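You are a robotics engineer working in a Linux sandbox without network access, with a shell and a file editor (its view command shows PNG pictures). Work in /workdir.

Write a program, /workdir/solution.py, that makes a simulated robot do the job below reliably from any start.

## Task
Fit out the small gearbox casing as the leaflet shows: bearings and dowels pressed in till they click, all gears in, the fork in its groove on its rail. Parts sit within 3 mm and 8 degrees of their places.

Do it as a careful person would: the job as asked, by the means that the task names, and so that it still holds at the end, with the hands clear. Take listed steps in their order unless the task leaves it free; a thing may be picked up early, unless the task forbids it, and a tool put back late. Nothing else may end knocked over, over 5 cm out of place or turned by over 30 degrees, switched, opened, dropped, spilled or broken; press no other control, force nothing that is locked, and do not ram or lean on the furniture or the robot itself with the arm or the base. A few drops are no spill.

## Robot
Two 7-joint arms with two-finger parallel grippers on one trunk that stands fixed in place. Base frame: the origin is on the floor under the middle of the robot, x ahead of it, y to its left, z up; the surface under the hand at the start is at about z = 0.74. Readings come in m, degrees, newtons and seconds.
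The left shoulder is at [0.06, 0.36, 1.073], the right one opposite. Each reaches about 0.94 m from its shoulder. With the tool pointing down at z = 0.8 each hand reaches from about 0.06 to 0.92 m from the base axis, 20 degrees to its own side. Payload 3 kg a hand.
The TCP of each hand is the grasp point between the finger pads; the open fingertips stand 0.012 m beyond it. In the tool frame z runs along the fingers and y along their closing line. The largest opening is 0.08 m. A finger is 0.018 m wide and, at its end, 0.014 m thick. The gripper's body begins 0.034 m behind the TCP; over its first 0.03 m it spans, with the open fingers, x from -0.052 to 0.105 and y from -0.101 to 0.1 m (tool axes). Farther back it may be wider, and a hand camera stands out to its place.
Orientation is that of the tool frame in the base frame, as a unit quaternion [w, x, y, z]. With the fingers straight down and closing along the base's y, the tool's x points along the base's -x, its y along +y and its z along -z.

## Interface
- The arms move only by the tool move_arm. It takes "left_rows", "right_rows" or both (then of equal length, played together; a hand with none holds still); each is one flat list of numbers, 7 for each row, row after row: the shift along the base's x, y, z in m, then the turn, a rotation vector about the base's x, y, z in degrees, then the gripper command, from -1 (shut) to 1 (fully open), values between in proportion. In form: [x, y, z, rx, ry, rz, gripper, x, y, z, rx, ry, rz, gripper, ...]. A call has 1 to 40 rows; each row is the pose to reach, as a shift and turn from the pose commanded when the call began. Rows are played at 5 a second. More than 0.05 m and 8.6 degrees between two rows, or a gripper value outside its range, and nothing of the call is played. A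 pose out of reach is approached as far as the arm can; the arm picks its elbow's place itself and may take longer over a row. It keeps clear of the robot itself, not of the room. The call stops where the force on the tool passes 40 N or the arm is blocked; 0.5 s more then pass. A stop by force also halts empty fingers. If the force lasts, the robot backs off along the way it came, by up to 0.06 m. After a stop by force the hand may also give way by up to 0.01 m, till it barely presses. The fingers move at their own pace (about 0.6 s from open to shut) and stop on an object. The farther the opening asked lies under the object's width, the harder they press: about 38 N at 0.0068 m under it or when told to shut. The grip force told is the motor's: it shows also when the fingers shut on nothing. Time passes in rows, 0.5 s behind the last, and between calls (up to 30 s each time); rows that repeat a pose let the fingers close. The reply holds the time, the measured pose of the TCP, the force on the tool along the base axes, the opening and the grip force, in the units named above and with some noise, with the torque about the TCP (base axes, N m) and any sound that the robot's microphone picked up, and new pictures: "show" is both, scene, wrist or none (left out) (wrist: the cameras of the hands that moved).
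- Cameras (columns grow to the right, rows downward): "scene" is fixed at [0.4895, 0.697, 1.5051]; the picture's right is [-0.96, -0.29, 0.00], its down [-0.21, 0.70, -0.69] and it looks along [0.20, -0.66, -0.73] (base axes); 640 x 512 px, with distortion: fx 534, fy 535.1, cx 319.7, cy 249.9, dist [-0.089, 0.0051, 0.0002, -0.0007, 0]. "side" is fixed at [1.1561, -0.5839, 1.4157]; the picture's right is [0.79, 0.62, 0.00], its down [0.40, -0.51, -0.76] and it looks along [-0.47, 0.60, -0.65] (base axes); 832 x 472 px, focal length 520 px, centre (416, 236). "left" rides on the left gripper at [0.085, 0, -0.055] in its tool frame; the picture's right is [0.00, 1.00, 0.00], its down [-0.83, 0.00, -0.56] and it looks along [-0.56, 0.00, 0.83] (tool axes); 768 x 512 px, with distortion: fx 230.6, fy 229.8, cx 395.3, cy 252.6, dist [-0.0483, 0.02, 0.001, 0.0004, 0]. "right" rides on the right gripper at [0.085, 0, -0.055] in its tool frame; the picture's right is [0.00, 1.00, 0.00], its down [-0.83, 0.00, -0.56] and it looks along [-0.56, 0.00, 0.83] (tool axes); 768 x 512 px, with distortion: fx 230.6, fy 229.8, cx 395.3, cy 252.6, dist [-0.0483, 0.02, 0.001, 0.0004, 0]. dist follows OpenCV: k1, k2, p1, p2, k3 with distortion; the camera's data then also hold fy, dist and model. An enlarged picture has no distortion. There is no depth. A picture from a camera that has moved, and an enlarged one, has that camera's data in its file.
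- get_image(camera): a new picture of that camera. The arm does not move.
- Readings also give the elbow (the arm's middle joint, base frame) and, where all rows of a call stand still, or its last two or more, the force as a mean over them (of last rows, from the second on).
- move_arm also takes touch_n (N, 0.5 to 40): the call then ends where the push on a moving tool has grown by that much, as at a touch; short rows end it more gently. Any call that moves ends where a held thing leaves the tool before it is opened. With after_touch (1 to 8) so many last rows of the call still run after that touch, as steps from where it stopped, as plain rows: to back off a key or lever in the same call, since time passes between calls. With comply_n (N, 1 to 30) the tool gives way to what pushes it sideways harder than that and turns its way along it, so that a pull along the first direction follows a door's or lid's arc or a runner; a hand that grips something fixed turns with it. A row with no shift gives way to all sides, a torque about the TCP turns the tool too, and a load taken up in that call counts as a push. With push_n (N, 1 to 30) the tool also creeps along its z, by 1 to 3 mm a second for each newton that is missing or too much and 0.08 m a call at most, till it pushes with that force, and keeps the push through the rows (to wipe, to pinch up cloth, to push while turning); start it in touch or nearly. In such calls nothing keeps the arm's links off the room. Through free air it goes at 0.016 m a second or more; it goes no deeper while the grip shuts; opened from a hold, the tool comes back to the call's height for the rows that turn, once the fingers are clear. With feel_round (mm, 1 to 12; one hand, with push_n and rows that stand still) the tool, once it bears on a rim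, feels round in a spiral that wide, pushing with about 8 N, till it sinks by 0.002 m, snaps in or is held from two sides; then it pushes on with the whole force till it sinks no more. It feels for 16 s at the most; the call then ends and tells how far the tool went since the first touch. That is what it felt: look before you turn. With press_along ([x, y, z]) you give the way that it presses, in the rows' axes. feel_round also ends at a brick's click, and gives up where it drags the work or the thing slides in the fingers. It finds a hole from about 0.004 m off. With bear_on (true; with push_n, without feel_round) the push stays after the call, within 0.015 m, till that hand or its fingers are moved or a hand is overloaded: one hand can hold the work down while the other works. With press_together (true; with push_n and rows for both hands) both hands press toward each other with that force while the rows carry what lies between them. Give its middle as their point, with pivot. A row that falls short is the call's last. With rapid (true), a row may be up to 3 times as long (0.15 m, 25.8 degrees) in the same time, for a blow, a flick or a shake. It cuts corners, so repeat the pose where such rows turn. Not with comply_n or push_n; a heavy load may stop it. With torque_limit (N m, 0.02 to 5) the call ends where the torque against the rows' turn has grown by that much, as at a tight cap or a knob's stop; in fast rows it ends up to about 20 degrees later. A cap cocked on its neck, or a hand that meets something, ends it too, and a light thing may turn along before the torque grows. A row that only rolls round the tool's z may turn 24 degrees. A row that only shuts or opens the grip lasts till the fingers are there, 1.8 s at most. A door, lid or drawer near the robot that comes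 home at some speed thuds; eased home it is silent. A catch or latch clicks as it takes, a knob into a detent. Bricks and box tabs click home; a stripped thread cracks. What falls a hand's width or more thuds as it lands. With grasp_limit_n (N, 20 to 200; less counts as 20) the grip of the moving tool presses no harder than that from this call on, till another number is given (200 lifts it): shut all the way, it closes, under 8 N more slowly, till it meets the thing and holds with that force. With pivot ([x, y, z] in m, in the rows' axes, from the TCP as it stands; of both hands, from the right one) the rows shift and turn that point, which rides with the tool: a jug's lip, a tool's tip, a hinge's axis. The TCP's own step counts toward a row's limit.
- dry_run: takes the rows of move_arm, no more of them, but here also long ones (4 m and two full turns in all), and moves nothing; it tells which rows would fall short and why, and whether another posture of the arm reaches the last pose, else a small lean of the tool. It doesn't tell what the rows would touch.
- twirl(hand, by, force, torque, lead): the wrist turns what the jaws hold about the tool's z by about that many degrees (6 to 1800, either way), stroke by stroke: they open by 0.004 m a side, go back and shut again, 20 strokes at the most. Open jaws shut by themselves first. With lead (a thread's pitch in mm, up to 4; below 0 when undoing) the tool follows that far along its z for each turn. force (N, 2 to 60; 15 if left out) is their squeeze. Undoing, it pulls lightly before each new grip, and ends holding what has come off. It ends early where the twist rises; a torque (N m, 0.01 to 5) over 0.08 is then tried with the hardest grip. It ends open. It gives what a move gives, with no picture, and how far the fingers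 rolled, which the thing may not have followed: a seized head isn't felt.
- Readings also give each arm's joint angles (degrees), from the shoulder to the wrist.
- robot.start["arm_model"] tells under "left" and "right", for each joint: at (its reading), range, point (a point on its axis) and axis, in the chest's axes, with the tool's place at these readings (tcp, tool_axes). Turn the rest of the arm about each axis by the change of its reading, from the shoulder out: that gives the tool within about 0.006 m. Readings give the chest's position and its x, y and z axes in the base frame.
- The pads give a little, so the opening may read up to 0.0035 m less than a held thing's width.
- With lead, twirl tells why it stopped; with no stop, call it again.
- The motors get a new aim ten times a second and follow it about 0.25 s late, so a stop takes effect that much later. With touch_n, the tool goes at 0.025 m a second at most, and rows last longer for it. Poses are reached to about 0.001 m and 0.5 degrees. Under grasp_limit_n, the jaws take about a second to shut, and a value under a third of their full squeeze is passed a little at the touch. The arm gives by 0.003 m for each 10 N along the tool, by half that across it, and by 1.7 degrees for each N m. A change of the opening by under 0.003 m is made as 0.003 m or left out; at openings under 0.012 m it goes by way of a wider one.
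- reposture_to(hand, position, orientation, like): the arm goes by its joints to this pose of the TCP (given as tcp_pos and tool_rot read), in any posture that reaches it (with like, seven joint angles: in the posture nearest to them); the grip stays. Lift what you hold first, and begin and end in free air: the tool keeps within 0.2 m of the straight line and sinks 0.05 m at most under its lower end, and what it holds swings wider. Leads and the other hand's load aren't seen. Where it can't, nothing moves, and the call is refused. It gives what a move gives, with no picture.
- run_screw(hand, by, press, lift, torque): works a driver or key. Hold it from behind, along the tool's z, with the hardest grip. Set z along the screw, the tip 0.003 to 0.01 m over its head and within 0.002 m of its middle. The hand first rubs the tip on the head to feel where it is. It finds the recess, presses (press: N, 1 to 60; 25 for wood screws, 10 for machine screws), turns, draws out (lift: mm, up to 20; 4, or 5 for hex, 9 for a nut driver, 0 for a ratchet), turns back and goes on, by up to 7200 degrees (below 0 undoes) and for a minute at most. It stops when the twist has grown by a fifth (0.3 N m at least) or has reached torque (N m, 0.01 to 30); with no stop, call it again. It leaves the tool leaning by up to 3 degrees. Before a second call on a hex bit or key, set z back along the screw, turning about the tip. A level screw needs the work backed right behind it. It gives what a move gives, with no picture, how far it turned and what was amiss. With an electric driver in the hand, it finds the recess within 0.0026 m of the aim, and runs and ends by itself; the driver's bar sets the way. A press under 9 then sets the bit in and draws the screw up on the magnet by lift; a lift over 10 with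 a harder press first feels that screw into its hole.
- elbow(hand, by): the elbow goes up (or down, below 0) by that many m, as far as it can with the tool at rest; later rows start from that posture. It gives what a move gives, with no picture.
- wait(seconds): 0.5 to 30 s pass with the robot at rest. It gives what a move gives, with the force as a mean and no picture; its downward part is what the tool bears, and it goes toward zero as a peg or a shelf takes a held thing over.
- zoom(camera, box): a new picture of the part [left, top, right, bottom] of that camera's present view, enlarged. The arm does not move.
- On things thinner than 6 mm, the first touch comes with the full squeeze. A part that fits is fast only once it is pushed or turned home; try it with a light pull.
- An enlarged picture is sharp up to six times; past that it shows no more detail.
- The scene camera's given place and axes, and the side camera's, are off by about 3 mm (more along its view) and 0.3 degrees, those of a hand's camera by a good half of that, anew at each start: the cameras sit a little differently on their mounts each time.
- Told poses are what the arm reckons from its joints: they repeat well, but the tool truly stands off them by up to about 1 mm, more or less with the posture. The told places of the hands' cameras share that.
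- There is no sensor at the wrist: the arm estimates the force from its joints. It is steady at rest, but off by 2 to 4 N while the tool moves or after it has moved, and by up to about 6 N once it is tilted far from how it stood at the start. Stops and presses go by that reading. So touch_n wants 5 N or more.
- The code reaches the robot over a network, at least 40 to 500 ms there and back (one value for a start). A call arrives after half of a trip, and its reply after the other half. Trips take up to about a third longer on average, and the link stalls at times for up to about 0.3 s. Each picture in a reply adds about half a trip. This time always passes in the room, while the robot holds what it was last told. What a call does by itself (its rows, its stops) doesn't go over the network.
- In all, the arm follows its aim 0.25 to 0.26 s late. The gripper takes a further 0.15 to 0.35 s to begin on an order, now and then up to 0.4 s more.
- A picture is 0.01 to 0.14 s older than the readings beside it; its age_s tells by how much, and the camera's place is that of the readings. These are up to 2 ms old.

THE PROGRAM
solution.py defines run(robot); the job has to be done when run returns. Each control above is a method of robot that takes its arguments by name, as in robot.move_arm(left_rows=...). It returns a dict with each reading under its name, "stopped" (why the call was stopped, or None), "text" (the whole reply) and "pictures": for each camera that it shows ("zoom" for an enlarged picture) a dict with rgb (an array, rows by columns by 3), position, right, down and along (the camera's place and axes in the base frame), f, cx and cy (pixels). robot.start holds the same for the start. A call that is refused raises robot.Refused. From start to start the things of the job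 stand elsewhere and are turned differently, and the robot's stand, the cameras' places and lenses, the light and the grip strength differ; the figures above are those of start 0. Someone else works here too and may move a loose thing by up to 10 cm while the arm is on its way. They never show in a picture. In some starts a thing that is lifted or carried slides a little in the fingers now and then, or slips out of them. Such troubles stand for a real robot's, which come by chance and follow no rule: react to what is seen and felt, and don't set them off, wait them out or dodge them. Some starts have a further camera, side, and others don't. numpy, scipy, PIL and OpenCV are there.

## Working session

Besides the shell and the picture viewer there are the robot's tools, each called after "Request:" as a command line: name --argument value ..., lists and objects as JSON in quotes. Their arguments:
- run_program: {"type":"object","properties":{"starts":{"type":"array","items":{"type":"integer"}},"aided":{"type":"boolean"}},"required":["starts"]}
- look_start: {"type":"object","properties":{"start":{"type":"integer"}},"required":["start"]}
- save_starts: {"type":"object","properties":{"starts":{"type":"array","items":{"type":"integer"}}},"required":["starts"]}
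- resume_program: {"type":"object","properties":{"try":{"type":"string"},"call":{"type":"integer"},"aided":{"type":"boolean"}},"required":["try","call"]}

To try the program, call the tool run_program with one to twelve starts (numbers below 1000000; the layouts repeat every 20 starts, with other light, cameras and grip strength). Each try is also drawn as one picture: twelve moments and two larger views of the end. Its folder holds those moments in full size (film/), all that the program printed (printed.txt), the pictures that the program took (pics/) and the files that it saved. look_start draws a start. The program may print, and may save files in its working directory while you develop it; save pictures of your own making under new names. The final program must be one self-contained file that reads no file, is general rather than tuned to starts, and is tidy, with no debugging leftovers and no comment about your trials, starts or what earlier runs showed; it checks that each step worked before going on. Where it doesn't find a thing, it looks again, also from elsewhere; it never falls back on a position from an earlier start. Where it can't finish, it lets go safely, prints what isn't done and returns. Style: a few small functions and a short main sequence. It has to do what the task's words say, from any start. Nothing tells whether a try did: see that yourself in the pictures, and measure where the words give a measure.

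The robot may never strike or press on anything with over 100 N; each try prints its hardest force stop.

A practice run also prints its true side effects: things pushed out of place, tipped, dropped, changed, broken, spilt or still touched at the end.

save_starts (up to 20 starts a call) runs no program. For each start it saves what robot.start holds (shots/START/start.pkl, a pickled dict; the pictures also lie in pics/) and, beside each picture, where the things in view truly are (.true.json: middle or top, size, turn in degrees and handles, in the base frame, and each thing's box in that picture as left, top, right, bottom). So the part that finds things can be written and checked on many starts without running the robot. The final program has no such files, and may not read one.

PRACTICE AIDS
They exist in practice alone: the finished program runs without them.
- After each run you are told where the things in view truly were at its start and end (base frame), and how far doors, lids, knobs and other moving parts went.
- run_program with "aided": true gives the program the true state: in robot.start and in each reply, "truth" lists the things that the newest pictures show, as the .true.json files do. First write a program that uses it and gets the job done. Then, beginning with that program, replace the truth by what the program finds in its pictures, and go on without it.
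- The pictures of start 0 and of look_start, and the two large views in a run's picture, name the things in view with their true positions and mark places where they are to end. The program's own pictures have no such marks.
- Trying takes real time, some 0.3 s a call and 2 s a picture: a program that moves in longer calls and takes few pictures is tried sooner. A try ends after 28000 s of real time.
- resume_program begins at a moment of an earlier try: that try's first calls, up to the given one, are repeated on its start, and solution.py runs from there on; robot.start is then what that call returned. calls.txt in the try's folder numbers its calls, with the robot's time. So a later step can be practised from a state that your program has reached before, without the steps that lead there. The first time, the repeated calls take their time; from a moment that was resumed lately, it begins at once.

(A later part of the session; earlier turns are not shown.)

```bash
cd /workdir && cat src/e_plan.py src/f_bench.py
```

```text
class Relief:
    """The height of everything on the bench, on a millimetre grid in the casing's frame."""

    CORNER, SIZE = np.array([-450, -800]), (900, 1600)

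    def __init__(self, casing, parts, target=None):
        self.frame = casing.inv()
        bare = np.zeros(self.SIZE, np.float32)
        for x0, x1, y0, y1, top in FIXTURES:
            (i0, j0), (i1, j1) = self.cells((x0, y0)), self.cells((x1, y1))
            bare[i0:i1 + 1, j0:j1 + 1] = top
        wall = [self.cells(WALL)[:, ::-1].astype(np.int32)]
        cv2.polylines(cv2.fillPoly(bare, wall, 27), wall, True, 55.7, 9)
        for r, _, top, _, x, y in sorted(CASING.solids.tolist(), key=lambda solid: solid[2]):
            cv2.circle(bare, self.cells((x, y))[::-1].tolist(), round(r), top, -1)
        others = self.with_parts(bare, [part for part in parts if part is not target])
        likely, nearest = LEAFLET[:2]
        self.maps = {1: self.widened(self.with_parts(others, [target] if target else []), 1, likely),
                     3: self.widened(others, 3, nearest), 8: self.widened(others, 8, nearest)}

    def cells(self, pts):
        return np.clip(np.rint(np.asarray(pts)[..., :2] - self.CORNER).astype(int), 0, np.subtract(self.SIZE, 1))

    def with_parts(self, heights, parts):
        heights = heights.copy()
        for part in parts:
            pts = (self.frame * part.pose)(part.kind.cloud)
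            np.maximum.at(heights, tuple(self.cells(pts).T), pts[:, 2])
        return heights

    def widened(self, heights, margin, leaflet_foot):
        heights = cv2.dilate(heights, cv2.getStructuringElement(cv2.MORPH_ELLIPSE, (2 * margin + 1,) * 2))
        y0, y1, lean, top = LEAFLET[2:]
        slope = np.minimum((np.arange(self.SIZE[0]) + self.CORNER[0] - leaflet_foot) / lean, top)
        band = heights[:, y0 - self.CORNER[1]:y1 - self.CORNER[1]]
        np.maximum(band, slope[:, None], out=band)
        return heights

    def gap(self, pose, pts, margin):
        """How far these points, placed at that pose, stand above what lies within the margin around them."""
        pts = (self.frame * pose)(pts)
        return float((pts[:, 2] - self.maps[margin][tuple(self.cells(pts).T)]).min())

    def crowding(self, tool, opening):
        """A cost that grows as the hand comes near things beside it."""
        return sum(weight * np.clip(-self.gap(tool, hand_points(opening), margin) / 4, 0, 1)
                   for margin, weight in ((1, 30), (3, 1.2), (8, 0.4)))

    def free_spot(self, near):
        """The place on the board closest to a point where the fingers have room on all sides."""
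        x0, x1, y0, y1, top = FIXTURES[0]
        spots = np.array([(x, y, top) for x in spaced(x0 + 25, x1 - 25, 10) for y in spaced(y0 + 25, y1 - 25, 10)])
        for spot in sorted(self.frame.inv()(spots), key=lambda spot: np.linalg.norm(spot - near)):
            if self.gap(Pose(spot), disc(32, 0.1, 6, filled=True), 8) > 0:
                return spot
        raise Trouble('there is no free place on the board')


TIP_GAP, FINGER_PLAY, FORK_RUN = 0.7, 6, 28


class Plan(NamedTuple):
    """How a part gets to a seat: the tool's pose at the pick, the part in the tool, and the part in the casing."""

    cost: float
    arm: Arm
    kind: Kind
    pick: Pose
    hold: Pose
    seat: Seat
    home: Pose


def flipped(kind, pose):
    return pose * Pose(kind.shape.height * UP, turn((180, 0, 0)))


def grips(part):
    """Part poses and tool poses that pinch the part across its axis, with the tool's pitch against that axis."""
    kind, poses = part.kind, [part.pose]
    if kind is not FORK and part.pose.tilt > 3:
        poses = [Pose(part.pose.pos, turn(np.degrees(np.arctan2(*part.pose.axis[1::-1])) * UP) @ turn((0, part.pose.tilt, 0)))]
    if kind.two_way:
        poses.append(flipped(kind, poses[0]))
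    for pose in poses:
        pitches = [p for p in range(-85, 86, 5) if abs(p) < max(pose.tilt + 5, 21) and (p % 10 == 0 or abs(p) > 50)]
        for pitch in pitches:
            for spin in range(0, 360, 15):
                tool = pose * Pose(kind.grip * UP, turn(spin * UP) @ turn((0, pitch, 0)) @ DOWN)
                if tool.tilt > 139 and abs(tool.rot[2, 1]) < 0.25:
                    yield pose, tool, pitch


def contact(kind, hold):
    """The length of the part's side that the pads bear on when they hold it so."""
    x, _, z = hold(np.outer(np.arange(1, kind.shape.height, 0.5), UP)).T
    return 0.5 * np.count_nonzero((np.abs(x) < 8) & (z > -5) & (z < 11.5))


def pinches(relief, part):
    """The ways to pinch a part where it lies: cost, tool pose, the part in the tool, and a name for that hold."""
    kind, opening = part.kind, part.kind.width + FINGER_PLAY
    for number, (pose, tool, pitch) in enumerate(grips(part)):
        tool = tool.raised(max(0, TIP_GAP - relief.gap(tool, hand_points(opening), 1)))
        hold = tool.inv() * pose
        if contact(kind, hold) >= 2.5:
            lean = (180 - tool.tilt) / 40
            cost = 4 / contact(kind, hold) + relief.crowding(tool, opening) + lean + 0.6 * lean ** 2
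            yield cost + 10 * tool.rot[2, 1] ** 2, tool, hold, number if kind is FORK else pitch


def picks(arm, options):
    """The arm's best pinch for each hold: cost, tool pose, the part in the tool, and the joint angles."""
    best = {}
    for (cost, tool, hold, name), strain, angles in zip(options, *arm.rehearse([option[1] for option in options])):
        cost += strain + arm.effort(tool)
        if cost < best.get(name, (8,))[0]:
            best[name] = cost, tool, hold, angles
    return best.values()


def shortfall(relief, tool, kind):
    """How far above the pose that has the part home the fingers must let go."""
    return max(0.5, TIP_GAP - relief.gap(tool, hand_points(kind.width + FINGER_PLAY), 1))


def places(relief, casing, seat, hold):
    """The cost and the part's pose in the casing for each turn at which a part held so can go into its seat."""
    for spin in [0] if seat.kind is FORK else range(0, 360, 15):
        home = seat.pose * Pose(rot=turn(spin * UP))
        tool = casing * home * hold.inv()
        short = shortfall(relief, tool, seat.kind)
        if seat.mouth - seat.foot - short > np.clip(seat.kind.shape.height / 5, 2.5, 5):
            crowding = relief.crowding(tool.raised(short), seat.kind.width + FINGER_PLAY)
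            yield short / 15 + crowding + 0.6 * ((180 - tool.tilt) / 45) ** 2, home


def plans(arms, relief, casing, part, seats):
    """All workable ways to take the part to one of these seats."""
    options = list(pinches(relief, part))
    for arm in arms if options else ():
        ways = [(Plan(cost + more, arm, part.kind, pick, hold, seat, home), pick, casing * home * hold.inv(), angles)
                for cost, pick, hold, angles in picks(arm, options)
                for seat in seats for more, home in places(relief, casing, seat, hold)]
        if ways:
            own, starts, goals, angles = zip(*ways)
            for plan, goal, strain in zip(own, goals, arm.rehearse(goals, starts=starts, angles=angles)[0]):
                if strain < 6:
                    yield plan._replace(cost=plan.cost + strain + plan.pick.angle_to(goal) / 800)


SIGHT = unit(CAMERA_AXES[2] - 0.33 * CAMERA_AXES[1])
SURVEY = [(-45, y, 12) for y in range(-380, 480, 170)]


def levelled(pose, pivot):
    """The pose without its tilt; the pivot, a point of its own frame, stays where it is."""
    rot = turn(pose.yaw * UP)
    return Pose(pose(pivot) - rot @ pivot, rot)


def at_rest(kind, pose):
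    """The pose made exactly upright or lying where it is nearly so."""
    middle = kind.core.mean(0)
    for tilt in (0, 90):
        if abs(pose.tilt - tilt) < 110 / kind.size:
            rot = turn(unit(np.cross(UP, pose.axis)) * (tilt - pose.tilt)) @ pose.rot
            return Pose(pose(middle) - rot @ middle, rot)
    return None


class Bench:
    """What is known of the casing and the parts, and the moving and looking that keep it up to date."""

    def __init__(self, robot):
        self.arms = [Arm(robot, 'left'), Arm(robot, 'right')]
        self.casing, self.loose, self.fitted, self.drops, self.doubted = None, [], {}, [], []
        self.sides, self.refused = itertools.cycle((90, -90, 180, 0)), robot.Refused

    def clicked(self):
        return any(arm.clicked for arm in self.arms)

    def forget_clicks(self):
        for arm in self.arms:
            arm.clicked = False

    def relief(self, target=None):
        return Relief(self.casing, self.loose + list(self.fitted.values()), target)

    def screens(self, arm, but=None):
        """What may stand between the arm's camera and a thing."""
        return [(hand_screen(round(arm.width)), arm.pose), (CASING, self.casing)] + [
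            (part.kind.shape, part.pose) for part in self.loose + list(self.fitted.values())
            if part is not but and np.linalg.norm((part.middle - arm.pose.pos)[:2]) < 160]

    def travel(self, arm, goal, load=None):
        """Brings an arm to a pose over everything in between; the other arm stands back first."""
        for other in self.arms:
            if other is not arm and goal is not arm.rest and not other.at(other.rest, 10):
                self.travel(other, other.rest)
        stops = [goal]
        if self.casing:
            relief, pts = self.relief(), hand_points(round(max(arm.width, arm.opening)))
            pts = pts if load is None else np.vstack([pts, load])
            least = max(p.pos[2] - relief.gap(p, pts, 8) for p in [arm.pose] + arm.way(arm.pose, goal, 15)) + 18
            extra = np.arange(0, 200, 30)
            height = least + extra[np.argmin(arm.rehearse([goal] * len(extra), least + extra)[0] + extra / 150)]
            corners = [p.raised(height - p.pos[2]) for p in (arm.pose, goal) if p.pos[2] < height - 2]
            stops = [p for p in corners for _ in range(2)] + stops
        arm.go(*stops, step=40 if load is None else 30)

    def go_to_best(self, options, arms=None, opening=80, lift=0, target=None):
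        """Brings the arm that suits over the cheapest of these costs and tool poses; gives the arm and that pose."""
        for arm in self.arms:
            if arm.twisted():
                self.travel(arm, arm.rest)
                arm.untwist()
        relief, (costs, tools) = self.relief(target), zip(*options)
        costs = np.add(costs, [relief.crowding(tool, opening) for tool in tools])
        totals = [(cost + arm.effort(tool) + 1.5 * (arm not in (arms or self.arms)), arm, tool) for arm in self.arms
                  for cost, tool in zip(costs + arm.rehearse(tools)[0], tools)]
        total, arm, tool = min(totals, key=lambda t: t[0])
        if total > 10:
            raise Trouble('the place is out of reach')
        arm.opening = opening
        self.travel(arm, tool.raised(lift))
        return arm, tool

    def view_of(self, target, distance, yaw=0, arms=None):
        """Looks at a point from that far off, with the hand at about that yaw."""
        options = []
        for more in range(-180, 180, 30):
            for pitch in (0, -15):
                rot = turn((yaw + more) * UP) @ turn((0, pitch, 0)) @ DOWN
                options.append((abs(more) / 60 - pitch / 20, Pose(target - rot @ (CAMERA_AT + distance * SIGHT), rot)))
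        arm, _ = self.go_to_best(options, arms)
        return arm, arm.picture(ZOOM_WIDE)

    def start(self):
        """Calibrates the cameras, finds the casing and surveys the parts."""
        for arm in self.arms:
            for shift in ((0, 0, 0), (-60, 0, 0), (-40, -120 * arm.sign, 30), (100, -60 * arm.sign, 0), (0, 0, 0)):
                if arm.calibrate():
                    break
                self.travel(arm, arm.rest.shifted(shift))
        self.find_casing()
        for spot in SURVEY:
            self.inspect(self.casing(spot), 300, 210)
        kinds = [seat.kind for seat in JOB]
        self.search(lambda: all(len(self.noted(kind, 0.8)) >= kinds.count(kind) for kind in kinds), rounds=1)

    def find_casing(self):
        for arm, x, y in ((0, 535, 0), (1, 535, -150), (0, 535, 200), (1, 650, -100), (0, 400, 100)):
            self.travel(self.arms[arm], Pose((x, y, TABLE_Z + 350), DOWN))
            pose, quality = find_casing(self.arms[arm].picture(ZOOM_WIDE))
            note('casing', pose.pos, pose.yaw, quality)  #D
            if quality > 0.4:
                self.casing = levelled(pose, 50 * UP)
                _, view = self.view_of(self.casing(45 * UP), 190)
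                if self.refit_casing(view, 50 * UP, [(CASING, self.casing)], reaches=(3, 2, 1.2, 0.7, 0.4)):
                    return
        raise Trouble('the casing was not found')

    def refit_casing(self, view, pivot, screens, reaches=(1.8, 1.2, 0.7, 0.4, 0.3)):
        """Places the casing anew from a picture, truest at the pivot; tells whether the picture bore it out."""
        pose, quality = fit([view], CASING, self.casing, (2, 2, 1.5, 0.25, 0.25, 0.5), Pose(self.casing(pivot)),
                            screens, reaches)
        note('refit', pose(pivot) - self.casing(pivot), pose.yaw, pose.tilt, quality)  #D
        show('casing', view, CASING, pose, screens)  #D
        if quality > 0.25:
            self.casing = levelled(pose, np.array(pivot))
        return quality > 0.25

    def parts_in(self, view, target, radius):
        """The loose parts around a point of a picture. Only kinds that are not all accounted for are searched for."""
        finder, fitted = Finder(view, self.casing, target, radius), list(self.fitted.values())
        wanted = [seat.kind for seat in JOB if seat not in self.fitted]
        stood = [Part(stand.kind, self.casing * stand.pose) for stand in STANDS if stand.kind is not DOWEL]
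        found = finder.again(hint for hint in self.loose + stood if hint.kind in wanted)
        sure = [p.kind for p in found + [p for p in self.loose if not view.shows(p.middle)] if p.score > 0.85]
        missing = {kind for kind in wanted if sure.count(kind) < wanted.count(kind)}
        fallen = {drop.kind for drop in self.drops} & missing
        found += finder.search(missing - fallen, fitted + found, fallen=False)
        found += finder.search(fallen, fitted + found, fallen=True)
        for part in found:
            part.score -= 0.1 * sum(p.kind is part.kind and np.linalg.norm(p.middle - part.middle) < 8 for p in self.doubted)
        return finder.choose(found, fitted)

    def inspect(self, target, distance, radius, yaw=0, arms=None):
        """Looks for loose parts around a point and notes them; gives the arm, the picture and the parts seen."""
        arm, view = self.view_of(target, distance, yaw, arms)
        seen = self.parts_in(view, target, radius)
        for part in self.loose:
            if distance < 250 and np.linalg.norm((part.middle - target)[:2]) < 90:
                part.score -= 0.2
        for part in seen:
            same = [old for old in self.loose if part.covers(old, view.eye) or old.covers(part, view.eye)]
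            if distance < 250 or all(old.score < part.score for old in same):
                self.loose = [old for old in self.loose if old not in same] + [part]
        self.loose = [part for part in self.loose if part.score > 0.55]
        show_parts(self, view, seen)  #D
        return arm, view, seen

    def noted(self, kind, least=0.55):
        return sorted((p for p in self.loose if p.kind is kind and p.score > least), key=lambda p: -p.score)

    def doubt(self, part):
        """Counts it against a sighting that it did not stand a closer test."""
        part.score = min(part.score, 1) - 0.2
        self.doubted.append(part)

    def search(self, enough, rounds=3):
        """Looks where something fell and then all over the bench, from other sides, till there is enough."""
        spots = [(drop.middle * (1, 1, 0) + (TABLE_Z + 20) * UP, yaw) for drop in self.drops[-1:] for yaw in (0, 90, -90)]
        for yaw, shift in ((180, (-10, 85, 0)), (0, (110, 0, 0)), (90, (-100, 40, 0)))[:rounds]:
            spots += [(self.casing(np.add(spot, shift)), yaw) for spot in SURVEY]
        for spot, yaw in spots:
            if not enough():
                with contextlib.suppress(Trouble):
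                    self.inspect(spot, 260, 210, yaw)

    def locate(self, seat):
        """Finds a part for that seat and makes sure of it from close by; gives the arm, its picture and the part."""
        for attempt in range(6):
            self.search(lambda: self.noted(seat.kind, 0.55 if attempt else 0.8), rounds=3 if attempt else 0)
            for noted in self.noted(seat.kind)[:1]:
                ends = np.array([noted.middle, self.casing(seat.pose.pos)])
                nearer = min(self.arms, key=lambda arm: np.linalg.norm(ends - arm.shoulder, axis=1).max())
                with contextlib.suppress(Trouble):
                    arm, view, seen = self.inspect(noted.middle, 190, 140, next(self.sides) if attempt else 0, [nearer])
                    for part in seen:
                        if part.kind is seat.kind and np.linalg.norm(part.middle - noted.middle) < 25:
                            return arm, view, part
                self.doubt(noted)
        self.doubted = []
        raise Trouble(f'no {seat.kind.name} was found')

    def look_close(self, arm, part, earlier):
        """Measures a part from where the hand stands, together with earlier pictures of it."""
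        kind = part.kind
        view, screens = arm.look(part.pose(kind.shape.skin)), self.screens(arm, part)
        pose = part.pose.shifted(view.sweep(view.visible(kind.shape, part.pose, screens), 3))
        pose, quality = fit([view], kind.shape, pose, (2, 2, 2, 4, 4, 4), screens=screens)
        note('close', kind.name, quality / kind.usual, pose(kind.core.mean(0)) - part.middle, pose.tilt)  #D
        show('close', view, kind.shape, pose, screens)  #D
        if quality < 0.6 * kind.usual:
            self.doubt(part)
            raise Trouble(f'the {kind.name} is no longer where it was seen')
        views = [*earlier, view]
        pose, _ = fit(views, kind.shape, pose, (2, 2, 2, 4, 4, 4), screens=screens[1:])
        if at_rest(kind, pose):
            pose, _ = fit(views, kind.shape, at_rest(kind, pose), (1, 1, 1, 0.02, 0.02, 3), screens=screens[1:])
        part.pose = pose
        compare('part', self, arm, kind, pose)  #D
```

```bash
cd /workdir && cat src/g_work.py src/h_main.py src/z_debug.py
```

```text
HOVER = 42


def best_plan(bench, part, seat, arms):
    """The best way to the seat, or else to a hole where the part can be taken anew; None if there is neither."""
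    stands = [s for s in STANDS if s.kind is part.kind and s.at != seat.at and not any(
        np.linalg.norm((p.middle - bench.casing(s.pose.pos))[:2]) < 25 for p in bench.loose)]
    options = plans(arms, bench.relief(part), bench.casing, part, [seat] + stands)
    plan = min(options, key=lambda plan: plan.cost + 1.5 * (plan.seat != seat), default=None)
    note_plan(bench, plan)  #D
    return plan


def grasp(bench, arm, tool):
    """Goes down to a pose with the fingers set and shuts them."""
    bench.travel(arm, tool.raised(20))
    if not arm.lower(tool, step=4):
        raise Trouble('the fingers met something on the way down')
    arm.set_opening(0)


def let_go(arm):
    """Opens the fingers just enough and lifts them clear."""
    arm.plan = None
    if arm.opening == 0:
        arm.set_opening(min(round(arm.width) + FINGER_PLAY + 1, 80))
    clear = arm.pose.raised(HOVER)
    if not arm.move(clear, step=15):
        arm.move(clear, step=15)


def pull_clear(bench, arm, part):
    """Takes a lying dowel by its ends and lays it where there is room to take it by its sides."""
    relief, middle = bench.relief(part), part.middle
    heading = np.degrees(np.arctan2(*part.pose.axis[1::-1]))
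    options = []
    for skew, flip, side in itertools.product(range(-20, 21, 5), (90, -90), range(-6, 7, 2)):
        rot = turn((heading + skew + flip) * UP) @ DOWN
        tool = Pose(middle + side * rot[:, 0] + (7 + TIP_GAP) * UP, rot)
        options.append(((skew / 20) ** 2 + (side / 6) ** 2, tool.raised(np.clip(0.3 - relief.gap(tool, hand_points(30), 1), 0, 2))))
    arm, tool = bench.go_to_best(options, [arm], opening=30, lift=HOVER, target=part)
    grasp(bench, arm, tool)
    if abs(arm.width - part.kind.shape.height) > 3:
        raise Trouble('the fingers missed the dowel')
    bench.loose.remove(part)
    arm.plan = Plan(0, arm, part.kind, tool, tool.inv() * part.pose, None, None)
    shift = relief.free_spot(middle) + 5.2 * UP - middle
    bench.travel(arm, tool.shifted(shift).raised(10), arm.plan.hold(part.kind.shape.skin))
    arm.lower(tool.shifted(shift))
    let_go(arm)
    bench.loose.append(Part(part.kind, part.pose.shifted(shift)))


def cramped(bench, part, plan):
    """Whether it is a lying dowel that the fingers cannot take well where it lies."""
    if part.kind is not DOWEL or part.pose.tilt < 60:
        return False
    relief = bench.relief(part)
    poor = plan is None or contact(DOWEL, plan.hold) < 7 or relief.crowding(plan.pick, DOWEL.width + FINGER_PLAY) > 1
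    return poor and np.linalg.norm(relief.free_spot(part.middle) - part.middle) > 12


def pick(bench, seat, looker, view, part):
    """Grips a part for the seat; gives the arm that holds it, or None if the part had to be moved first."""
    kind, plan = part.kind, best_plan(bench, part, seat, bench.arms)
    if cramped(bench, part, plan):
        tools = [(0, Pose(part.middle + 50 * UP, turn(yaw * UP) @ DOWN)) for yaw in range(0, 360, 30)]
        arm, _ = bench.go_to_best(tools, [looker], opening=30)
        bench.look_close(arm, part, [view] if arm is looker else [])
        return pull_clear(bench, arm, part)
    if plan:
        arm, plan.arm.opening = plan.arm, kind.width + FINGER_PLAY
        bench.travel(arm, plan.pick.raised(HOVER))
        bench.look_close(arm, part, [view] if arm is looker else [])
        plan = best_plan(bench, part, seat, [arm])
    if not plan:
        raise Trouble(f'there is no room to take the {kind.name}')
    grasp(bench, arm, plan.pick)
    if not holds(arm, kind):
        bench.doubt(part)
        raise Trouble(f'the fingers missed the {kind.name}')
    bench.loose.remove(part)
    bench.forget_clicks()
    arm.plan = plan._replace(hold=centred(arm.pose.inv() * plan.pick * plan.hold, kind))
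    return arm


def holds(arm, kind):
    return abs(arm.width - (kind.width - 1)) < 2.5


def centred(hold, kind):
    """The part in the tool once the pads have pushed its axis into the plane between them."""
    point = (kind.grip - 6) * UP
    rot = turn(np.degrees(np.cross(hold.axis, unit(hold.axis * (1, 0, 1))))) @ hold.rot
    return Pose(hold(point) * (1, 0, 1) - rot @ point, rot)


def look_in_hand(arm):
    """Measures how the part sits in the fingers."""
    kind, hold = arm.plan.kind, arm.plan.hold
    if not holds(arm, kind):
        raise Trouble(f'the {kind.name} has slipped')
    view = arm.look((arm.pose * hold)(kind.shape.skin), margin=12)
    screens = [(hand_screen(round(arm.width)), arm.pose)]
    pivot = hold(hold.inv()(6 * UP) * UP)
    frame = arm.pose * Pose(pivot, np.c_[np.cross((0, 1, 0), hold.axis), (0, 1, 0), hold.axis])

    def fit_from(x=0, z=0, pitch=0):
        start = frame * Pose((x, 0, z), turn((0, pitch, 0))) * frame.inv() * arm.pose * hold
        return fit([view], kind.shape, start, (0.6, 0.15, 0.8, 0.2, 1, 3), frame, screens)

    pose, quality = fit_from()
    if quality < 0.9 * kind.usual:
        slid = itertools.starmap(fit_from, itertools.product((-2, 0, 2), range(-9, 7, 3), range(-12, 13, 4)))
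        pose, quality = max([(pose, 1.15 * quality), *slid], key=lambda result: result[1])
    note_hold(arm, kind, hold, pose, frame, quality)  #D
    show('hand', view, kind.shape, pose, screens)  #D
    arm.plan = arm.plan._replace(hold=arm.pose.inv() * pose)


def aim(bench, arm):
    """Measures the part in the hand and the casing around its seat."""
    look_in_hand(arm)
    seat = arm.plan.seat
    mouth = np.array([*seat.at, seat.mouth])
    near = CASING.edges[np.linalg.norm(CASING.edges[:, :3] - mouth, axis=1) < 110, :3]
    if len(near):
        view = arm.look(bench.casing(near), margin=4)
        bench.refit_casing(view, mouth, bench.screens(arm) + [(seat.kind.shape, arm.pose * arm.plan.hold)])


def home_pose(bench, arm):
    """The tool's pose with the part that it holds home."""
    return bench.casing * arm.plan.home * arm.plan.hold.inv()


def line_up(bench, arm):
    """Brings the part to just over its seat, measuring on the way."""
    seat = arm.plan.seat
    over = (seat.mouth - seat.foot) * UP - FORK_RUN * (seat.kind is FORK) * bench.casing.rot[:, 1]
    bench.travel(arm, home_pose(bench, arm).shifted(over).raised(45), arm.plan.hold(seat.kind.shape.skin))
    aim(bench, arm)
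    arm.go(home_pose(bench, arm).shifted(over).raised(45), step=10)
    if not arm.lower(home_pose(bench, arm).shifted(over).raised(10), step=5):
        raise Trouble(f'the {seat.kind.name} met something over its seat')
    aim(bench, arm)


def sink(arm, goal):
    """Lowers a part into a hole, feeling round for it if the part stands on the rim; tells whether it went in."""
    if not arm.lower(goal) and not arm.let_slip() and arm.pose.pos[2] > goal.pos[2] + 2:
        arm.play([arm.pose] * 5, push_n=9, feel_round=3, press_along=[0, 0, -1])
    note('depth', arm.pose.pos - goal.pos)  #D
    return arm.pose.pos[2] < goal.pos[2] + 2


def insert(bench, arm):
    """Puts the part straight down into its seat, as far as the fingers can go with it."""
    seat, place = arm.plan.seat, home_pose(bench, arm)
    arm.go(place.raised(seat.mouth - seat.foot + 3), step=10)
    compare('over', bench, arm, seat.kind, arm.pose * arm.plan.hold)  #D
    if not sink(arm, place.raised(shortfall(bench.relief(), place, seat.kind))):
        raise Trouble(f'the {seat.kind.name} did not go in')


def slide_in(bench, arm):
    """Slides the fork sideways into its groove and lowers it on the rail's boss."""
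    level = home_pose(bench, arm).raised(1.6)
    start = level.shifted(-FORK_RUN * bench.casing.rot[:, 1])
    arm.go(start.raised(12), step=10)
    if not arm.lower(start, step=4):
        raise Trouble('the fork met something beside its groove')
    if not arm.lower(level):
        arm.move(level, step=2, comply_n=4)
    if not arm.at(level, 2):
        arm.move(start, step=4)
        raise Trouble('the fork did not go into its groove')
    arm.move(level.raised(-1))


def deliver(bench, arm):
    """Gets the part that an arm holds into its seat, with a fresh start if it does not go in."""
    kind = arm.plan.seat.kind
    for last in (False, False, True):
        try:
            line_up(bench, arm)
            return (slide_in if kind is FORK else insert)(bench, arm)
        except Trouble as trouble:
            note('!! again:', str(trouble))  #D
            if last or not holds(arm, kind):
                raise trouble
            arm.move(arm.pose.raised(15), step=5)


def sits(bench, part, seat):
    """Whether a part, as it was seen, is in that seat."""
    middle = part.kind.core.mean(0) * UP
    for pose in [part.pose] + [flipped(part.kind, part.pose)] * part.kind.two_way:
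        off = seat.pose.inv() * bench.casing.inv() * pose
        x, y, z = off(middle) - middle
        if np.hypot(x, y) < 3 and -3 - seat.press < z < 3 and off.tilt < 7:
            return part.kind is not FORK or abs(off.yaw) < 12
    return False


def look_at_released(bench, arm, kind, pose):
    """The part that was let go at that pose, as it is seen now."""
    view, screens = arm.look(pose(kind.shape.skin)), bench.screens(arm)
    seen, quality = fit([view], kind.shape, pose, (1, 1, 2, 2, 2, 2), screens=screens, reaches=(1.8, 1.2, 0.7, 0.4))
    note('check', quality / kind.usual, seen(kind.core.mean(0)) - pose(kind.core.mean(0)), seen.tilt)  #D
    show('check', view, kind.shape, seen, screens)  #D
    compare('check', bench, arm, kind, seen)  #D
    return Part(kind, seen, quality / kind.usual)


def press(bench, seat):
    """Presses a part home with the shut fingers till it clicks."""
    top = bench.casing((*seat.at, seat.foot + seat.kind.shape.height + 1))
    tools = [(0, Pose(top + 12 * UP, turn(yaw * UP) @ DOWN)) for yaw in range(0, 360, 15)]
    arm, tool = bench.go_to_best(tools, opening=0, lift=12)
    arm.lower(tool.raised(1.5), step=3)
    arm.play([arm.pose] * 6, push_n=18)
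    if not bench.clicked():
        arm.play([arm.pose] * 10, push_n=30)
    proud = arm.pose.pos[2] - tool.pos[2] + seat.press
    note('press', proud, arm.clicked)  #D
    arm.go(tool.raised(30))
    if not -2 < proud < 2 + seat.press * (not bench.clicked()):
        bench.drops.append(bench.fitted.pop(seat))
        raise Trouble(f'the {seat.name} does not sit in its seat')
    if not bench.clicked() and proud > seat.press - 2:
        raise Trouble(f'the {seat.name} did not click')


def put_in(bench, seat):
    """One go at a seat: it ends with the part in it, or where it can be taken anew."""
    looker, view, part = bench.locate(seat)
    if not sits(bench, part, seat):
        arm = pick(bench, seat, looker, view, part)
        if arm is None:
            return
        deliver(bench, arm)
        home = bench.casing * arm.plan.home
        let_go(arm)
        part = look_at_released(bench, arm, seat.kind, home)
        bench.loose.append(Part(part.kind, part.pose, 1.5))
        if part.score < 0.65:
            return bench.drops.append(part)
    if sits(bench, part, seat):
        bench.loose = [other for other in bench.loose if np.linalg.norm(other.middle - part.middle) > 1]
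        bench.fitted[seat] = Part(seat.kind, bench.casing * seat.pose)


def put_back(bench, arm):
    """Sets the part that an arm holds down where it came from."""
    plan = arm.plan
    skin = plan.hold(plan.kind.shape.skin)
    arm.move(arm.pose.raised(10), step=5)
    bench.travel(arm, plan.pick.raised(HOVER), skin)
    if not arm.lower(plan.pick, step=3) and arm.pose.pos[2] > plan.pick.pos[2] + 10:
        sink(arm, plan.pick)
    bench.loose.append(Part(plan.kind, arm.pose * plan.hold, 1.5))


def recover(bench):
    """Leaves both hands empty and clear after a step went wrong."""
    for arm in bench.arms:
        if arm.plan and not arm.let_slip():
            with contextlib.suppress(Trouble):
                put_back(bench, arm)
        if arm.let_slip():
            bench.drops.append(Part(arm.plan.kind, arm.pose * arm.plan.hold))
        if arm.pose.pos[2] < bench.casing.pos[2] + 200:
            let_go(arm)
        arm.plan = None


def fit_seat(bench, seat):
    """Tries till the seat has its part, pressed home where it has to be; tells whether it has."""
    bench.forget_clicks()
    bench.drops, bench.doubted = [], []
    for _ in range(10):
        note('=====', seat.name)  #D
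        try:
            if seat not in bench.fitted:
                put_in(bench, seat)
            if seat in bench.fitted:
                if seat.press:
                    press(bench, seat)
                return True
        except (Trouble, bench.refused) as trouble:
            note('!!', str(trouble))  #D
            print(f'{seat.name}: {trouble}')
            recover(bench)
    return False


def run(robot):
    bench, left = Bench(robot), list(JOB)
    watch(bench, robot)  #D
    try:
        bench.start()
        while left and fit_seat(bench, left[0]):
            left.pop(0)
    except (Trouble, robot.Refused) as trouble:
        print(trouble)
    for arm in bench.arms:
        with contextlib.suppress(Trouble, robot.Refused):
            bench.travel(arm, arm.rest)
    print('Not done: ' + ', '.join(seat.name for seat in left) if left else 'All parts are fitted.')
    finish(bench)  #D


import pickle, time
DBG = dict(n=0, truth={}, t0=time.process_time(), clock=0)
TRUE_NAME = {'ring magnet': 'ring magnet', 'final drive wheel': 'final drive wheel', 'layshaft': 'two-gear layshaft', 'reverse gear': 'reverse gear', 'drive shaft': 'grooved drive shaft', 'selector fork': 'bronze selector fork', 'selector rail': 'selector rail', 'red bearing': 'red-sealed bearing', 'small bearing': 'small sealed bearing', 'dowel': 'locating dowel'}
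LOG = open('log.txt', 'w', buffering=1)
def fmt(x):
    if isinstance(x, (str, bool, np.bool_)) or x is None: return str(x)
    if np.ndim(x): return '(' + ' '.join('%.1f' % v if abs(v) > 5 else '%.2f' % v for v in x) + ')'
    return '%.2f' % x
def note(*a): LOG.write('%5.0f ' % DBG['clock'] + ' '.join(map(fmt, a)) + '\n')
class Spy:
    def __init__(s, robot): s.robot = robot
    def __getattr__(s, k):
        v = getattr(s.robot, k)
        if k not in ('move_arm', 'zoom'): return v
        def f(**kw):
            r = v(**kw); DBG['clock'] = r.get('clock', DBG['clock']); DBG['calls'] = DBG.get('calls', 0) + 1
            if k == 'zoom': DBG['truth'] = r.get('truth', []); DBG['pic'] = r['pictures']['zoom']; DBG['z'] = DBG.get('z', 0) + 1
            return r
        return f
def watch(bench, robot):
    DBG['bench'] = bench
    for a in bench.arms: a.robot = Spy(robot)
def log_play(arm, poses, options):
    r = arm.reply
    extra = [l[:150] for l in r['text'].split('\n') if not l.startswith(('clock', 'left_', 'right_', 'chest', 'right joints', 'left joints', 'stops so', 'truth', 'it sank'))]
    err = arm.told + np.median(arm.biases[-9:], 0) - poses[-1].pos
    DBG.setdefault('moves', []).append((DBG['clock'], arm.side, [pz(p) for p in poses], arm.angles, list(options)))
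    if options or extra or np.abs(err).max() > 1.5:
        note('   mv', arm.side[0], str(len(poses)), ','.join(options), 'at', arm.pose.pos, 'err', err, arm.pose.angle_to(poses[-1]), 'F', r[arm.side + '_ft_force'], 'w', arm.width, 'g', arm.squeeze, 'q', str([round(a) for a in arm.angles]).replace(' ', ''), ' | '.join(extra))
def overlay(view, E, im=None):
    im = view.rgb.copy() if im is None else im
    for u in view.project(E[:, :3]): cv2.circle(im, tuple((u * 16).astype(int).tolist()), 18, (0, 255, 0), -1, cv2.LINE_AA, 4)
    return im
def keep(tag, im, data):
    DBG['n'] += 1; name = 'd%03d_%s' % (DBG['n'], tag); cv2.imwrite(name + '.jpg', im[:, :, ::-1]); note('      pic', name, 'call', str(DBG['calls'] + 2))
    DBG.setdefault('data', {})[name] = dict(data, P={k: v for k, v in DBG['pic'].items() if k != 'rgb'}, z=DBG['z'], truth=DBG['truth'])
    pickle.dump(DBG['data'], open('data.pkl', 'wb'))
def pz(p): return (p.pos, p.rot)
def show(tag, view, shape, pose, screens):
    b = DBG['bench']
    keep(tag, overlay(view, view.visible(shape, pose, screens)), dict(pose=pz(pose), eye=view.eye, casing=pz(b.casing), width=[a.width for a in b.arms], tools=[pz(a.pose) for a in b.arms], hold=DBG.get('hold')))
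def show_parts(bench, view, seen):
    im = view.rgb.copy()
    for p in seen:
        overlay(view, view.visible(p.kind.shape, p.pose)[::2], im); u = view.project(p.middle).astype(int)
        cv2.putText(im, '%s %.2f' % (p.kind.name[:12], p.score), (int(u[0]) - 30, int(u[1]) - 25), 0, 0.45, (255, 255, 0), 1, cv2.LINE_AA)
    note('seen', '; '.join('%s %.2f %s t%.0f' % (p.kind.name, p.score, fmt(bench.casing.inv()(p.middle)), p.pose.tilt) for p in seen))
    keep('seen', im, dict(eye=view.eye, casing=pz(bench.casing)))
def compare(tag, bench, arm, kind, pose):
    c = pose([20, 0, 14] if kind is FORK else [0, 0, round(kind.shape.height + 0.6) / 2])
    T = [t for t in DBG['truth'] if t['name'] == TRUE_NAME[kind.name]]
    low = pose(kind.cloud); low = (low[:, 2] - ground(bench.casing, low)).min()
    msg = ['  ', tag, 'est', c, 'tilt', pose.tilt, 'low', low]
    if T and tag != 'over':
        t = min(T, key=lambda t: np.linalg.norm(np.array(t['centre']) * 1000 - c)); msg += ['est-true', c - np.array(t['centre']) * 1000, 'true tilt', t['tilt']]
    note(*msg)
def note_plan(bench, p):
    if p is None: return note('plan none')
    place = bench.casing * p.home * p.hold.inv()
    note('plan %.1f %s pick(y%.0f t%.0f) place(y%.0f t%.0f) -> %s contact %.1f' % (p.cost, p.arm.side[0], p.arm.coords(p.pick)[5], 180 - p.pick.tilt, p.arm.coords(place)[5], 180 - place.tilt, p.seat.name, contact(p.seat.kind, p.hold)))
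def note_hold(arm, kind, hold, pose, frame, quality):
    d = frame.inv() * pose * (arm.pose * hold).inv() * frame
    DBG['hold'] = (kind.name, pz(hold))
    note('hold', quality / kind.usual, 'shift', d.pos, 'rot', Rotation.from_matrix(d.rot).as_rotvec(degrees=True), 'w', arm.width)
    compare('hand', DBG['bench'], arm, kind, pose)
def finish(bench):
    pickle.dump(DBG['moves'], open('moves.pkl', 'wb'))
    print('fitted', len(bench.fitted), 'clock', DBG['clock'], 'cpu %.0f' % (time.process_time() - DBG['t0']), 'calls', DBG['calls'])
```

```bash
cd /workdir && ls; ls -d */019* 2>/dev/null | head -20; cat show.sh; ./show.sh 019_start51 470 640 230
```

```text
__pycache__
ba.py
ba2.py
build.py
ccal.py
dev.py
ds.py
dv.py
e1.py
e2.py
e3.py
ed.py
fcal.py
fdiag.py
feval.pkl
feval.py
fix.pkl
fset.py
hev.py
ikfit.py
ins.py
lg.py
lib0.py
m1.png
m2.png
mont.py
mount19.npy
mount19b.npy
p1.txt
p2.txt
pcal.py
pics
runs
shots
show.sh
sol_014.py
solution.py
src
src_v1
src_v2
start0
t1.py
t2.py
t3.py
tab.py
tarm.py
tdet.py
tlay.py
tomo.py
tplan.py
x1.py
x2.py
runs/019_start42
runs/019_start45
runs/019_start47
runs/019_start48
runs/019_start50
runs/019_start51
runs/019_start52
runs/019_start53
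runs/019_start54
runs/019_start55
runs/019_start56
runs/019_start58
#!/bin/bash
grep -v " pic " runs/$1/log.txt | awk -v a=$2 -v b=$3 '$1>=a && $1<=b' | sed 's/  */ /g; s/the force on the tool changed by as much as was asked.*/touch/; s/; the commanded pose.*//; s/stopped in row/stop/; s/ g [0-9.]* q [^ ]*//; s/push_n,feel_round,press_along/FEEL/; s/the \(left\|right\) tool went since the first touch/went/' | cut -c1-${4:-200}
 472 check 0.94 (-0.14 0.62 0.79) 0.99
 472 check est (675.1 37.9 826.3) tilt 0.99 low 53.51 est-true (0.10 -0.11 0.30) true tilt 1.00
 472 ===== selector rail
 479 seen selector rail 0.91 (-94.2 159.1 101.2) t1
 479 plan 0.5 l pick(y-0 t1) place(y-45 t0) -> selector rail contact 14.0
 483 close selector rail 0.76 (0.15 -0.14 0.25) 0.16
 483 part est (580.4 264.1 797.5) tilt 0.00 low -19.31 est-true (0.42 -0.86 0.50) true tilt 0.00
 483 plan 0.4 l pick(y-0 t0) place(y-45 t0) -> selector rail contact 14.5
 487 mv l 6 touch_n at (580.4 264.1 838.5) err (0.41 -0.66 0.43) 0.00 F (-0.30 0.50 2.20) w 15.70 
 493 hold 0.91 shift (0.05 0.01 0.35) rot (0.22 0.51 -0.42) w 9.10
 493 hand est (675.5 17.7 929.4) tilt 0.00 low 125.60 est-true (0.50 -0.35 0.43) true tilt 0.00
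 493 refit (-0.07 -0.38 0.12) -0.12 0.10 0.43
 498 mv l 8 touch_n at (675.2 17.1 935.6) err (-0.02 -0.49 0.42) 0.00 F (-0.40 1.30 0.80) w 9.10 
 498 hold 0.99 shift (0.00 -0.11 0.01) rot (-0.37 0.14 0.14) w 9.10
 498 hand est (675.0 16.8 895.4) tilt 0.00 low 91.40 est-true (0.03 -1.16 0.40) true tilt 0.00
 498 refit (0.14 -0.31 -0.05) -0.09 0.15 0.44
 501 over est (674.9 16.2 887.9) tilt 0.00 low 83.92
 506 mv l 18 touch_n at (674.4 15.9 893.3) err (0.61 -0.15 0.34) 0.00 F (-1.20 0.00 0.70) w 9.10 
 510 mv l 18 touch_n at (674.4 15.9 858.1) err (0.51 0.25 0.29) 0.00 F (-2.20 0.70 1.40) w 9.10 
 511 mv l 1 touch_n at (674.4 15.9 858.1) err (0.61 0.25 0.19) 0.00 F (-1.90 1.10 1.20) w 9.10 
 511 depth (0.00 0.00 0.00)
 514 check 1.16 (0.36 0.29 0.06) 0.38
 514 check est (675.5 16.8 816.9) tilt 0.38 low 13.03 est-true (0.48 -0.16 -0.06) true tilt 1.00
 514 ===== far dowel
 518 seen dowel 0.98 (-97.6 -238.7 16.4) t91
 518 plan 6.4 r pick(y126 t41) place(y-0 t50) -> near boss contact 5.5
 521 close dowel 0.88 (-0.01 0.00 0.71) 89.55
 521 part est (577.2 -133.7 757.4) tilt 90.00 low 0.66 est-true (0.24 -0.70 0.44) true tilt 90.00
 521 !! the place is out of reach
 523 ===== far dowel
 526 seen dowel 0.96 (-98.0 -238.7 16.8) t93
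 526 plan 4.7 l pick(y-54 t23) place(y-120 t70) -> near boss contact 2.5
 529 close dowel 0.87 (0.34 -0.09 0.19) 89.76
 529 part est (577.0 -133.8 757.7) tilt 90.00 low 0.91 est-true (-0.00 -0.80 0.69) true tilt 90.00
 529 !! the place is out of reach
 532 ===== far dowel
 533 seen dowel 0.98 (-98.0 -238.8 16.8) t91
 533 plan 9.4 l pick(y-233 t41) place(y60 t50) -> near boss contact 6.5
 536 close dowel 0.88 (0.13 -0.01 0.20) 89.57
 536 part est (577.1 -133.8 757.3) tilt 90.00 low 0.56 est-true (0.06 -0.82 0.34) true tilt 90.00
 536 !! the place is out of reach
 538 ===== far dowel
 539 seen dowel 0.97 (-97.8 -238.6 16.6) t93
 539 plan none
 542 close dowel 0.87 (0.12 -0.24 0.28) 89.79
 542 part est (577.1 -133.8 757.3) tilt 90.00 low 0.57 est-true (0.09 -0.82 0.35) true tilt 90.00
 542 !! the place is out of reach
 544 ===== far dowel
 547 seen dowel 0.97 (-97.9 -238.9 16.6) t91
 547 plan 6.4 r pick(y127 t41) place(y-0 t50) -> near boss contact 6.0
 550 close dowel 0.88 (0.26 0.27 0.37) 89.60
 550 part est (577.1 -133.7 757.5) tilt 90.00 low 0.73 est-true (0.12 -0.75 0.51) true tilt 90.00
 550 !! the place is out of reach
 552 ===== far dowel
 554 seen dowel 0.96 (-97.9 -238.8 16.8) t93
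 554 plan none
 557 close dowel 0.86 (0.55 0.06 0.45) 89.90
 557 part est (576.9 -133.8 758.3) tilt 90.00 low 1.52 est-true (-0.11 -0.77 1.29) true tilt 90.00
 557 !! the place is out of reach
 559 ===== far dowel
 561 seen dowel 0.97 (-98.2 -238.5 17.1) t90
 561 plan 4.5 l pick(y-53 t20) place(y-120 t70) -> near boss contact 2.5
 565 close dowel 0.89 (0.22 -0.22 0.08) 89.42
 565 part est (577.0 -133.7 757.6) tilt 90.00 low 0.79 est-true (-0.03 -0.66 0.57) true tilt 90.00
 565 !! the place is out of reach
 567 ===== far dowel
 570 seen dowel 0.96 (-97.9 -238.6 16.6) t92
 570 plan none
 573 close dowel 0.89 (0.32 0.20 0.29) 89.74
 573 part est (577.1 -133.5 757.6) tilt 90.00 low 0.80 est-true (0.06 -0.45 0.58) true tilt 90.00
 573 !! the place is out of reach
 575 ===== far dowel
 577 seen dowel 0.97 (-98.0 -238.8 16.7) t92
 577 plan none
 580 close dowel 0.86 (0.38 0.11 0.32) 89.78
 580 part est (576.9 -133.7 757.8) tilt 90.00 low 1.04 est-true (-0.14 -0.73 0.82) true tilt 90.00
 580 !! the place is out of reach
 582 ===== far dowel
 584 seen dowel 0.97 (-98.1 -238.6 16.7) t91
 584 plan 9.0 l pick(y-233 t41) place(y60 t50) -> near boss contact 6.5
 587 close dowel 0.87 (0.41 -0.14 0.28) 89.51
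 587 part est (576.9 -133.7 757.8) tilt 90.00 low 1.03 est-true (-0.11 -0.70 0.81) true tilt 90.00
 587 !! the place is out of reach
```

```bash
cd /workdir && grep " pic " runs/019_start51/log.txt | awk '$1>=514 && $1<=530'; ls runs/019_start51 | tail -8; grep "seen" runs/019_start51/log.txt | grep -v pic | grep dowel | cut -c1-300 | head -8
```

```text
  514       pic d085_check call 284
  518       pic d086_seen call 286
  521       pic d087_close call 288
  526       pic d088_seen call 292
  529       pic d089_close call 294
data.pkl
film
film.png
log.txt
moves.pkl
pics
printed.txt
solution.py
   21 seen selector fork 0.96 (9.4 -301.4 27.4) t17; red bearing 0.91 (-9.4 -211.4 22.8) t1; dowel 0.85 (49.3 -352.5 4.41) t87; dowel 0.82 (-97.4 -236.5 15.5) t93
   28 seen red bearing 0.97 (-9.6 -212.0 22.5) t1; small bearing 1.05 (-127.7 -175.5 23.6) t8; selector fork 0.98 (9.4 -303.4 26.5) t17; small bearing 0.95 (60.0 -172.7 20.2) t2; dowel 1.06 (49.0 -352.8 4.26) t85; ring magnet 0.97 (-133.5 -46.2 20.6) t4; selector rail 0.73 (-101.8 -231.5 98.7) t3
   37 seen small bearing 0.96 (-127.3 -173.6 23.4) t3; red bearing 0.90 (-9.4 -211.7 22.8) t1; reverse gear 0.86 (-144.7 67.7 24.5) t2; small bearing 0.79 (59.9 -172.9 20.1) t6; dowel 0.91 (-97.1 -237.6 15.2) t88; ring magnet 0.86 (-132.9 -47.0 21.3) t2
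   77 seen red bearing 0.96 (-9.6 -212.1 22.9) t1; small bearing 1.01 (-126.6 -176.3 23.4) t0; selector fork 0.86 (8.2 -302.5 28.4) t18; dowel 0.94 (-98.3 -237.0 14.7) t94
   81 seen red bearing 0.98 (-9.1 -212.1 23.3) t1; small bearing 1.08 (-126.2 -174.8 23.8) t1; ring magnet 1.08 (-133.6 -46.7 20.7) t3; dowel 0.90 (-97.5 -237.8 15.8) t93
  158 seen small bearing 1.05 (-128.1 -176.2 20.8) t1; ring magnet 1.08 (-132.8 -47.1 20.7) t0; dowel 1.12 (-97.0 -239.0 14.2) t90
  225 seen small bearing 1.00 (-129.0 -174.3 21.0) t1; selector fork 0.87 (7.4 -303.6 28.6) t18; dowel 0.97 (-99.0 -237.8 14.5) t94; dowel 0.68 (47.9 -354.0 5.0) t89
  238 seen small bearing 1.00 (-128.5 -175.5 18.7) t6; ring magnet 1.12 (-132.8 -48.1 20.4) t1; dowel 0.94 (-98.1 -239.7 15.4) t100
```

```bash
cd /workdir && cat mont.py; python mont.py m1.png 2 0.8 runs/019_start51/d086_seen.jpg runs/019_start51/d087_close.jpg runs/019_start51/d089_close.jpg runs/019_start51/d088_seen.jpg
```

```text
import sys,cv2,numpy as np
out=sys.argv[1]; n=int(sys.argv[2]); sc=float(sys.argv[3]); fs=sys.argv[4:]
ims=[cv2.imread(f) for f in fs]
h=max(i.shape[0] for i in ims); w=max(i.shape[1] for i in ims)
P=[]
for f,i in zip(fs,ims):
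    c=np.zeros((h,w,3),np.uint8); c[:i.shape[0],:i.shape[1]]=i
    if sc!=1: c=cv2.resize(c,None,fx=sc,fy=sc,interpolation=cv2.INTER_AREA if sc<1 else cv2.INTER_CUBIC)
    cv2.putText(c,f.split('/')[-1][:-4],(3,12),cv2.FONT_HERSHEY_SIMPLEX,0.45,(0,255,255),1)
    P.append(c)
while len(P)%n: P.append(np.zeros_like(P[0]))
cv2.imwrite(out,np.vstack([np.hstack(P[k:k+n]) for k in range(0,len(P),n)]))
```

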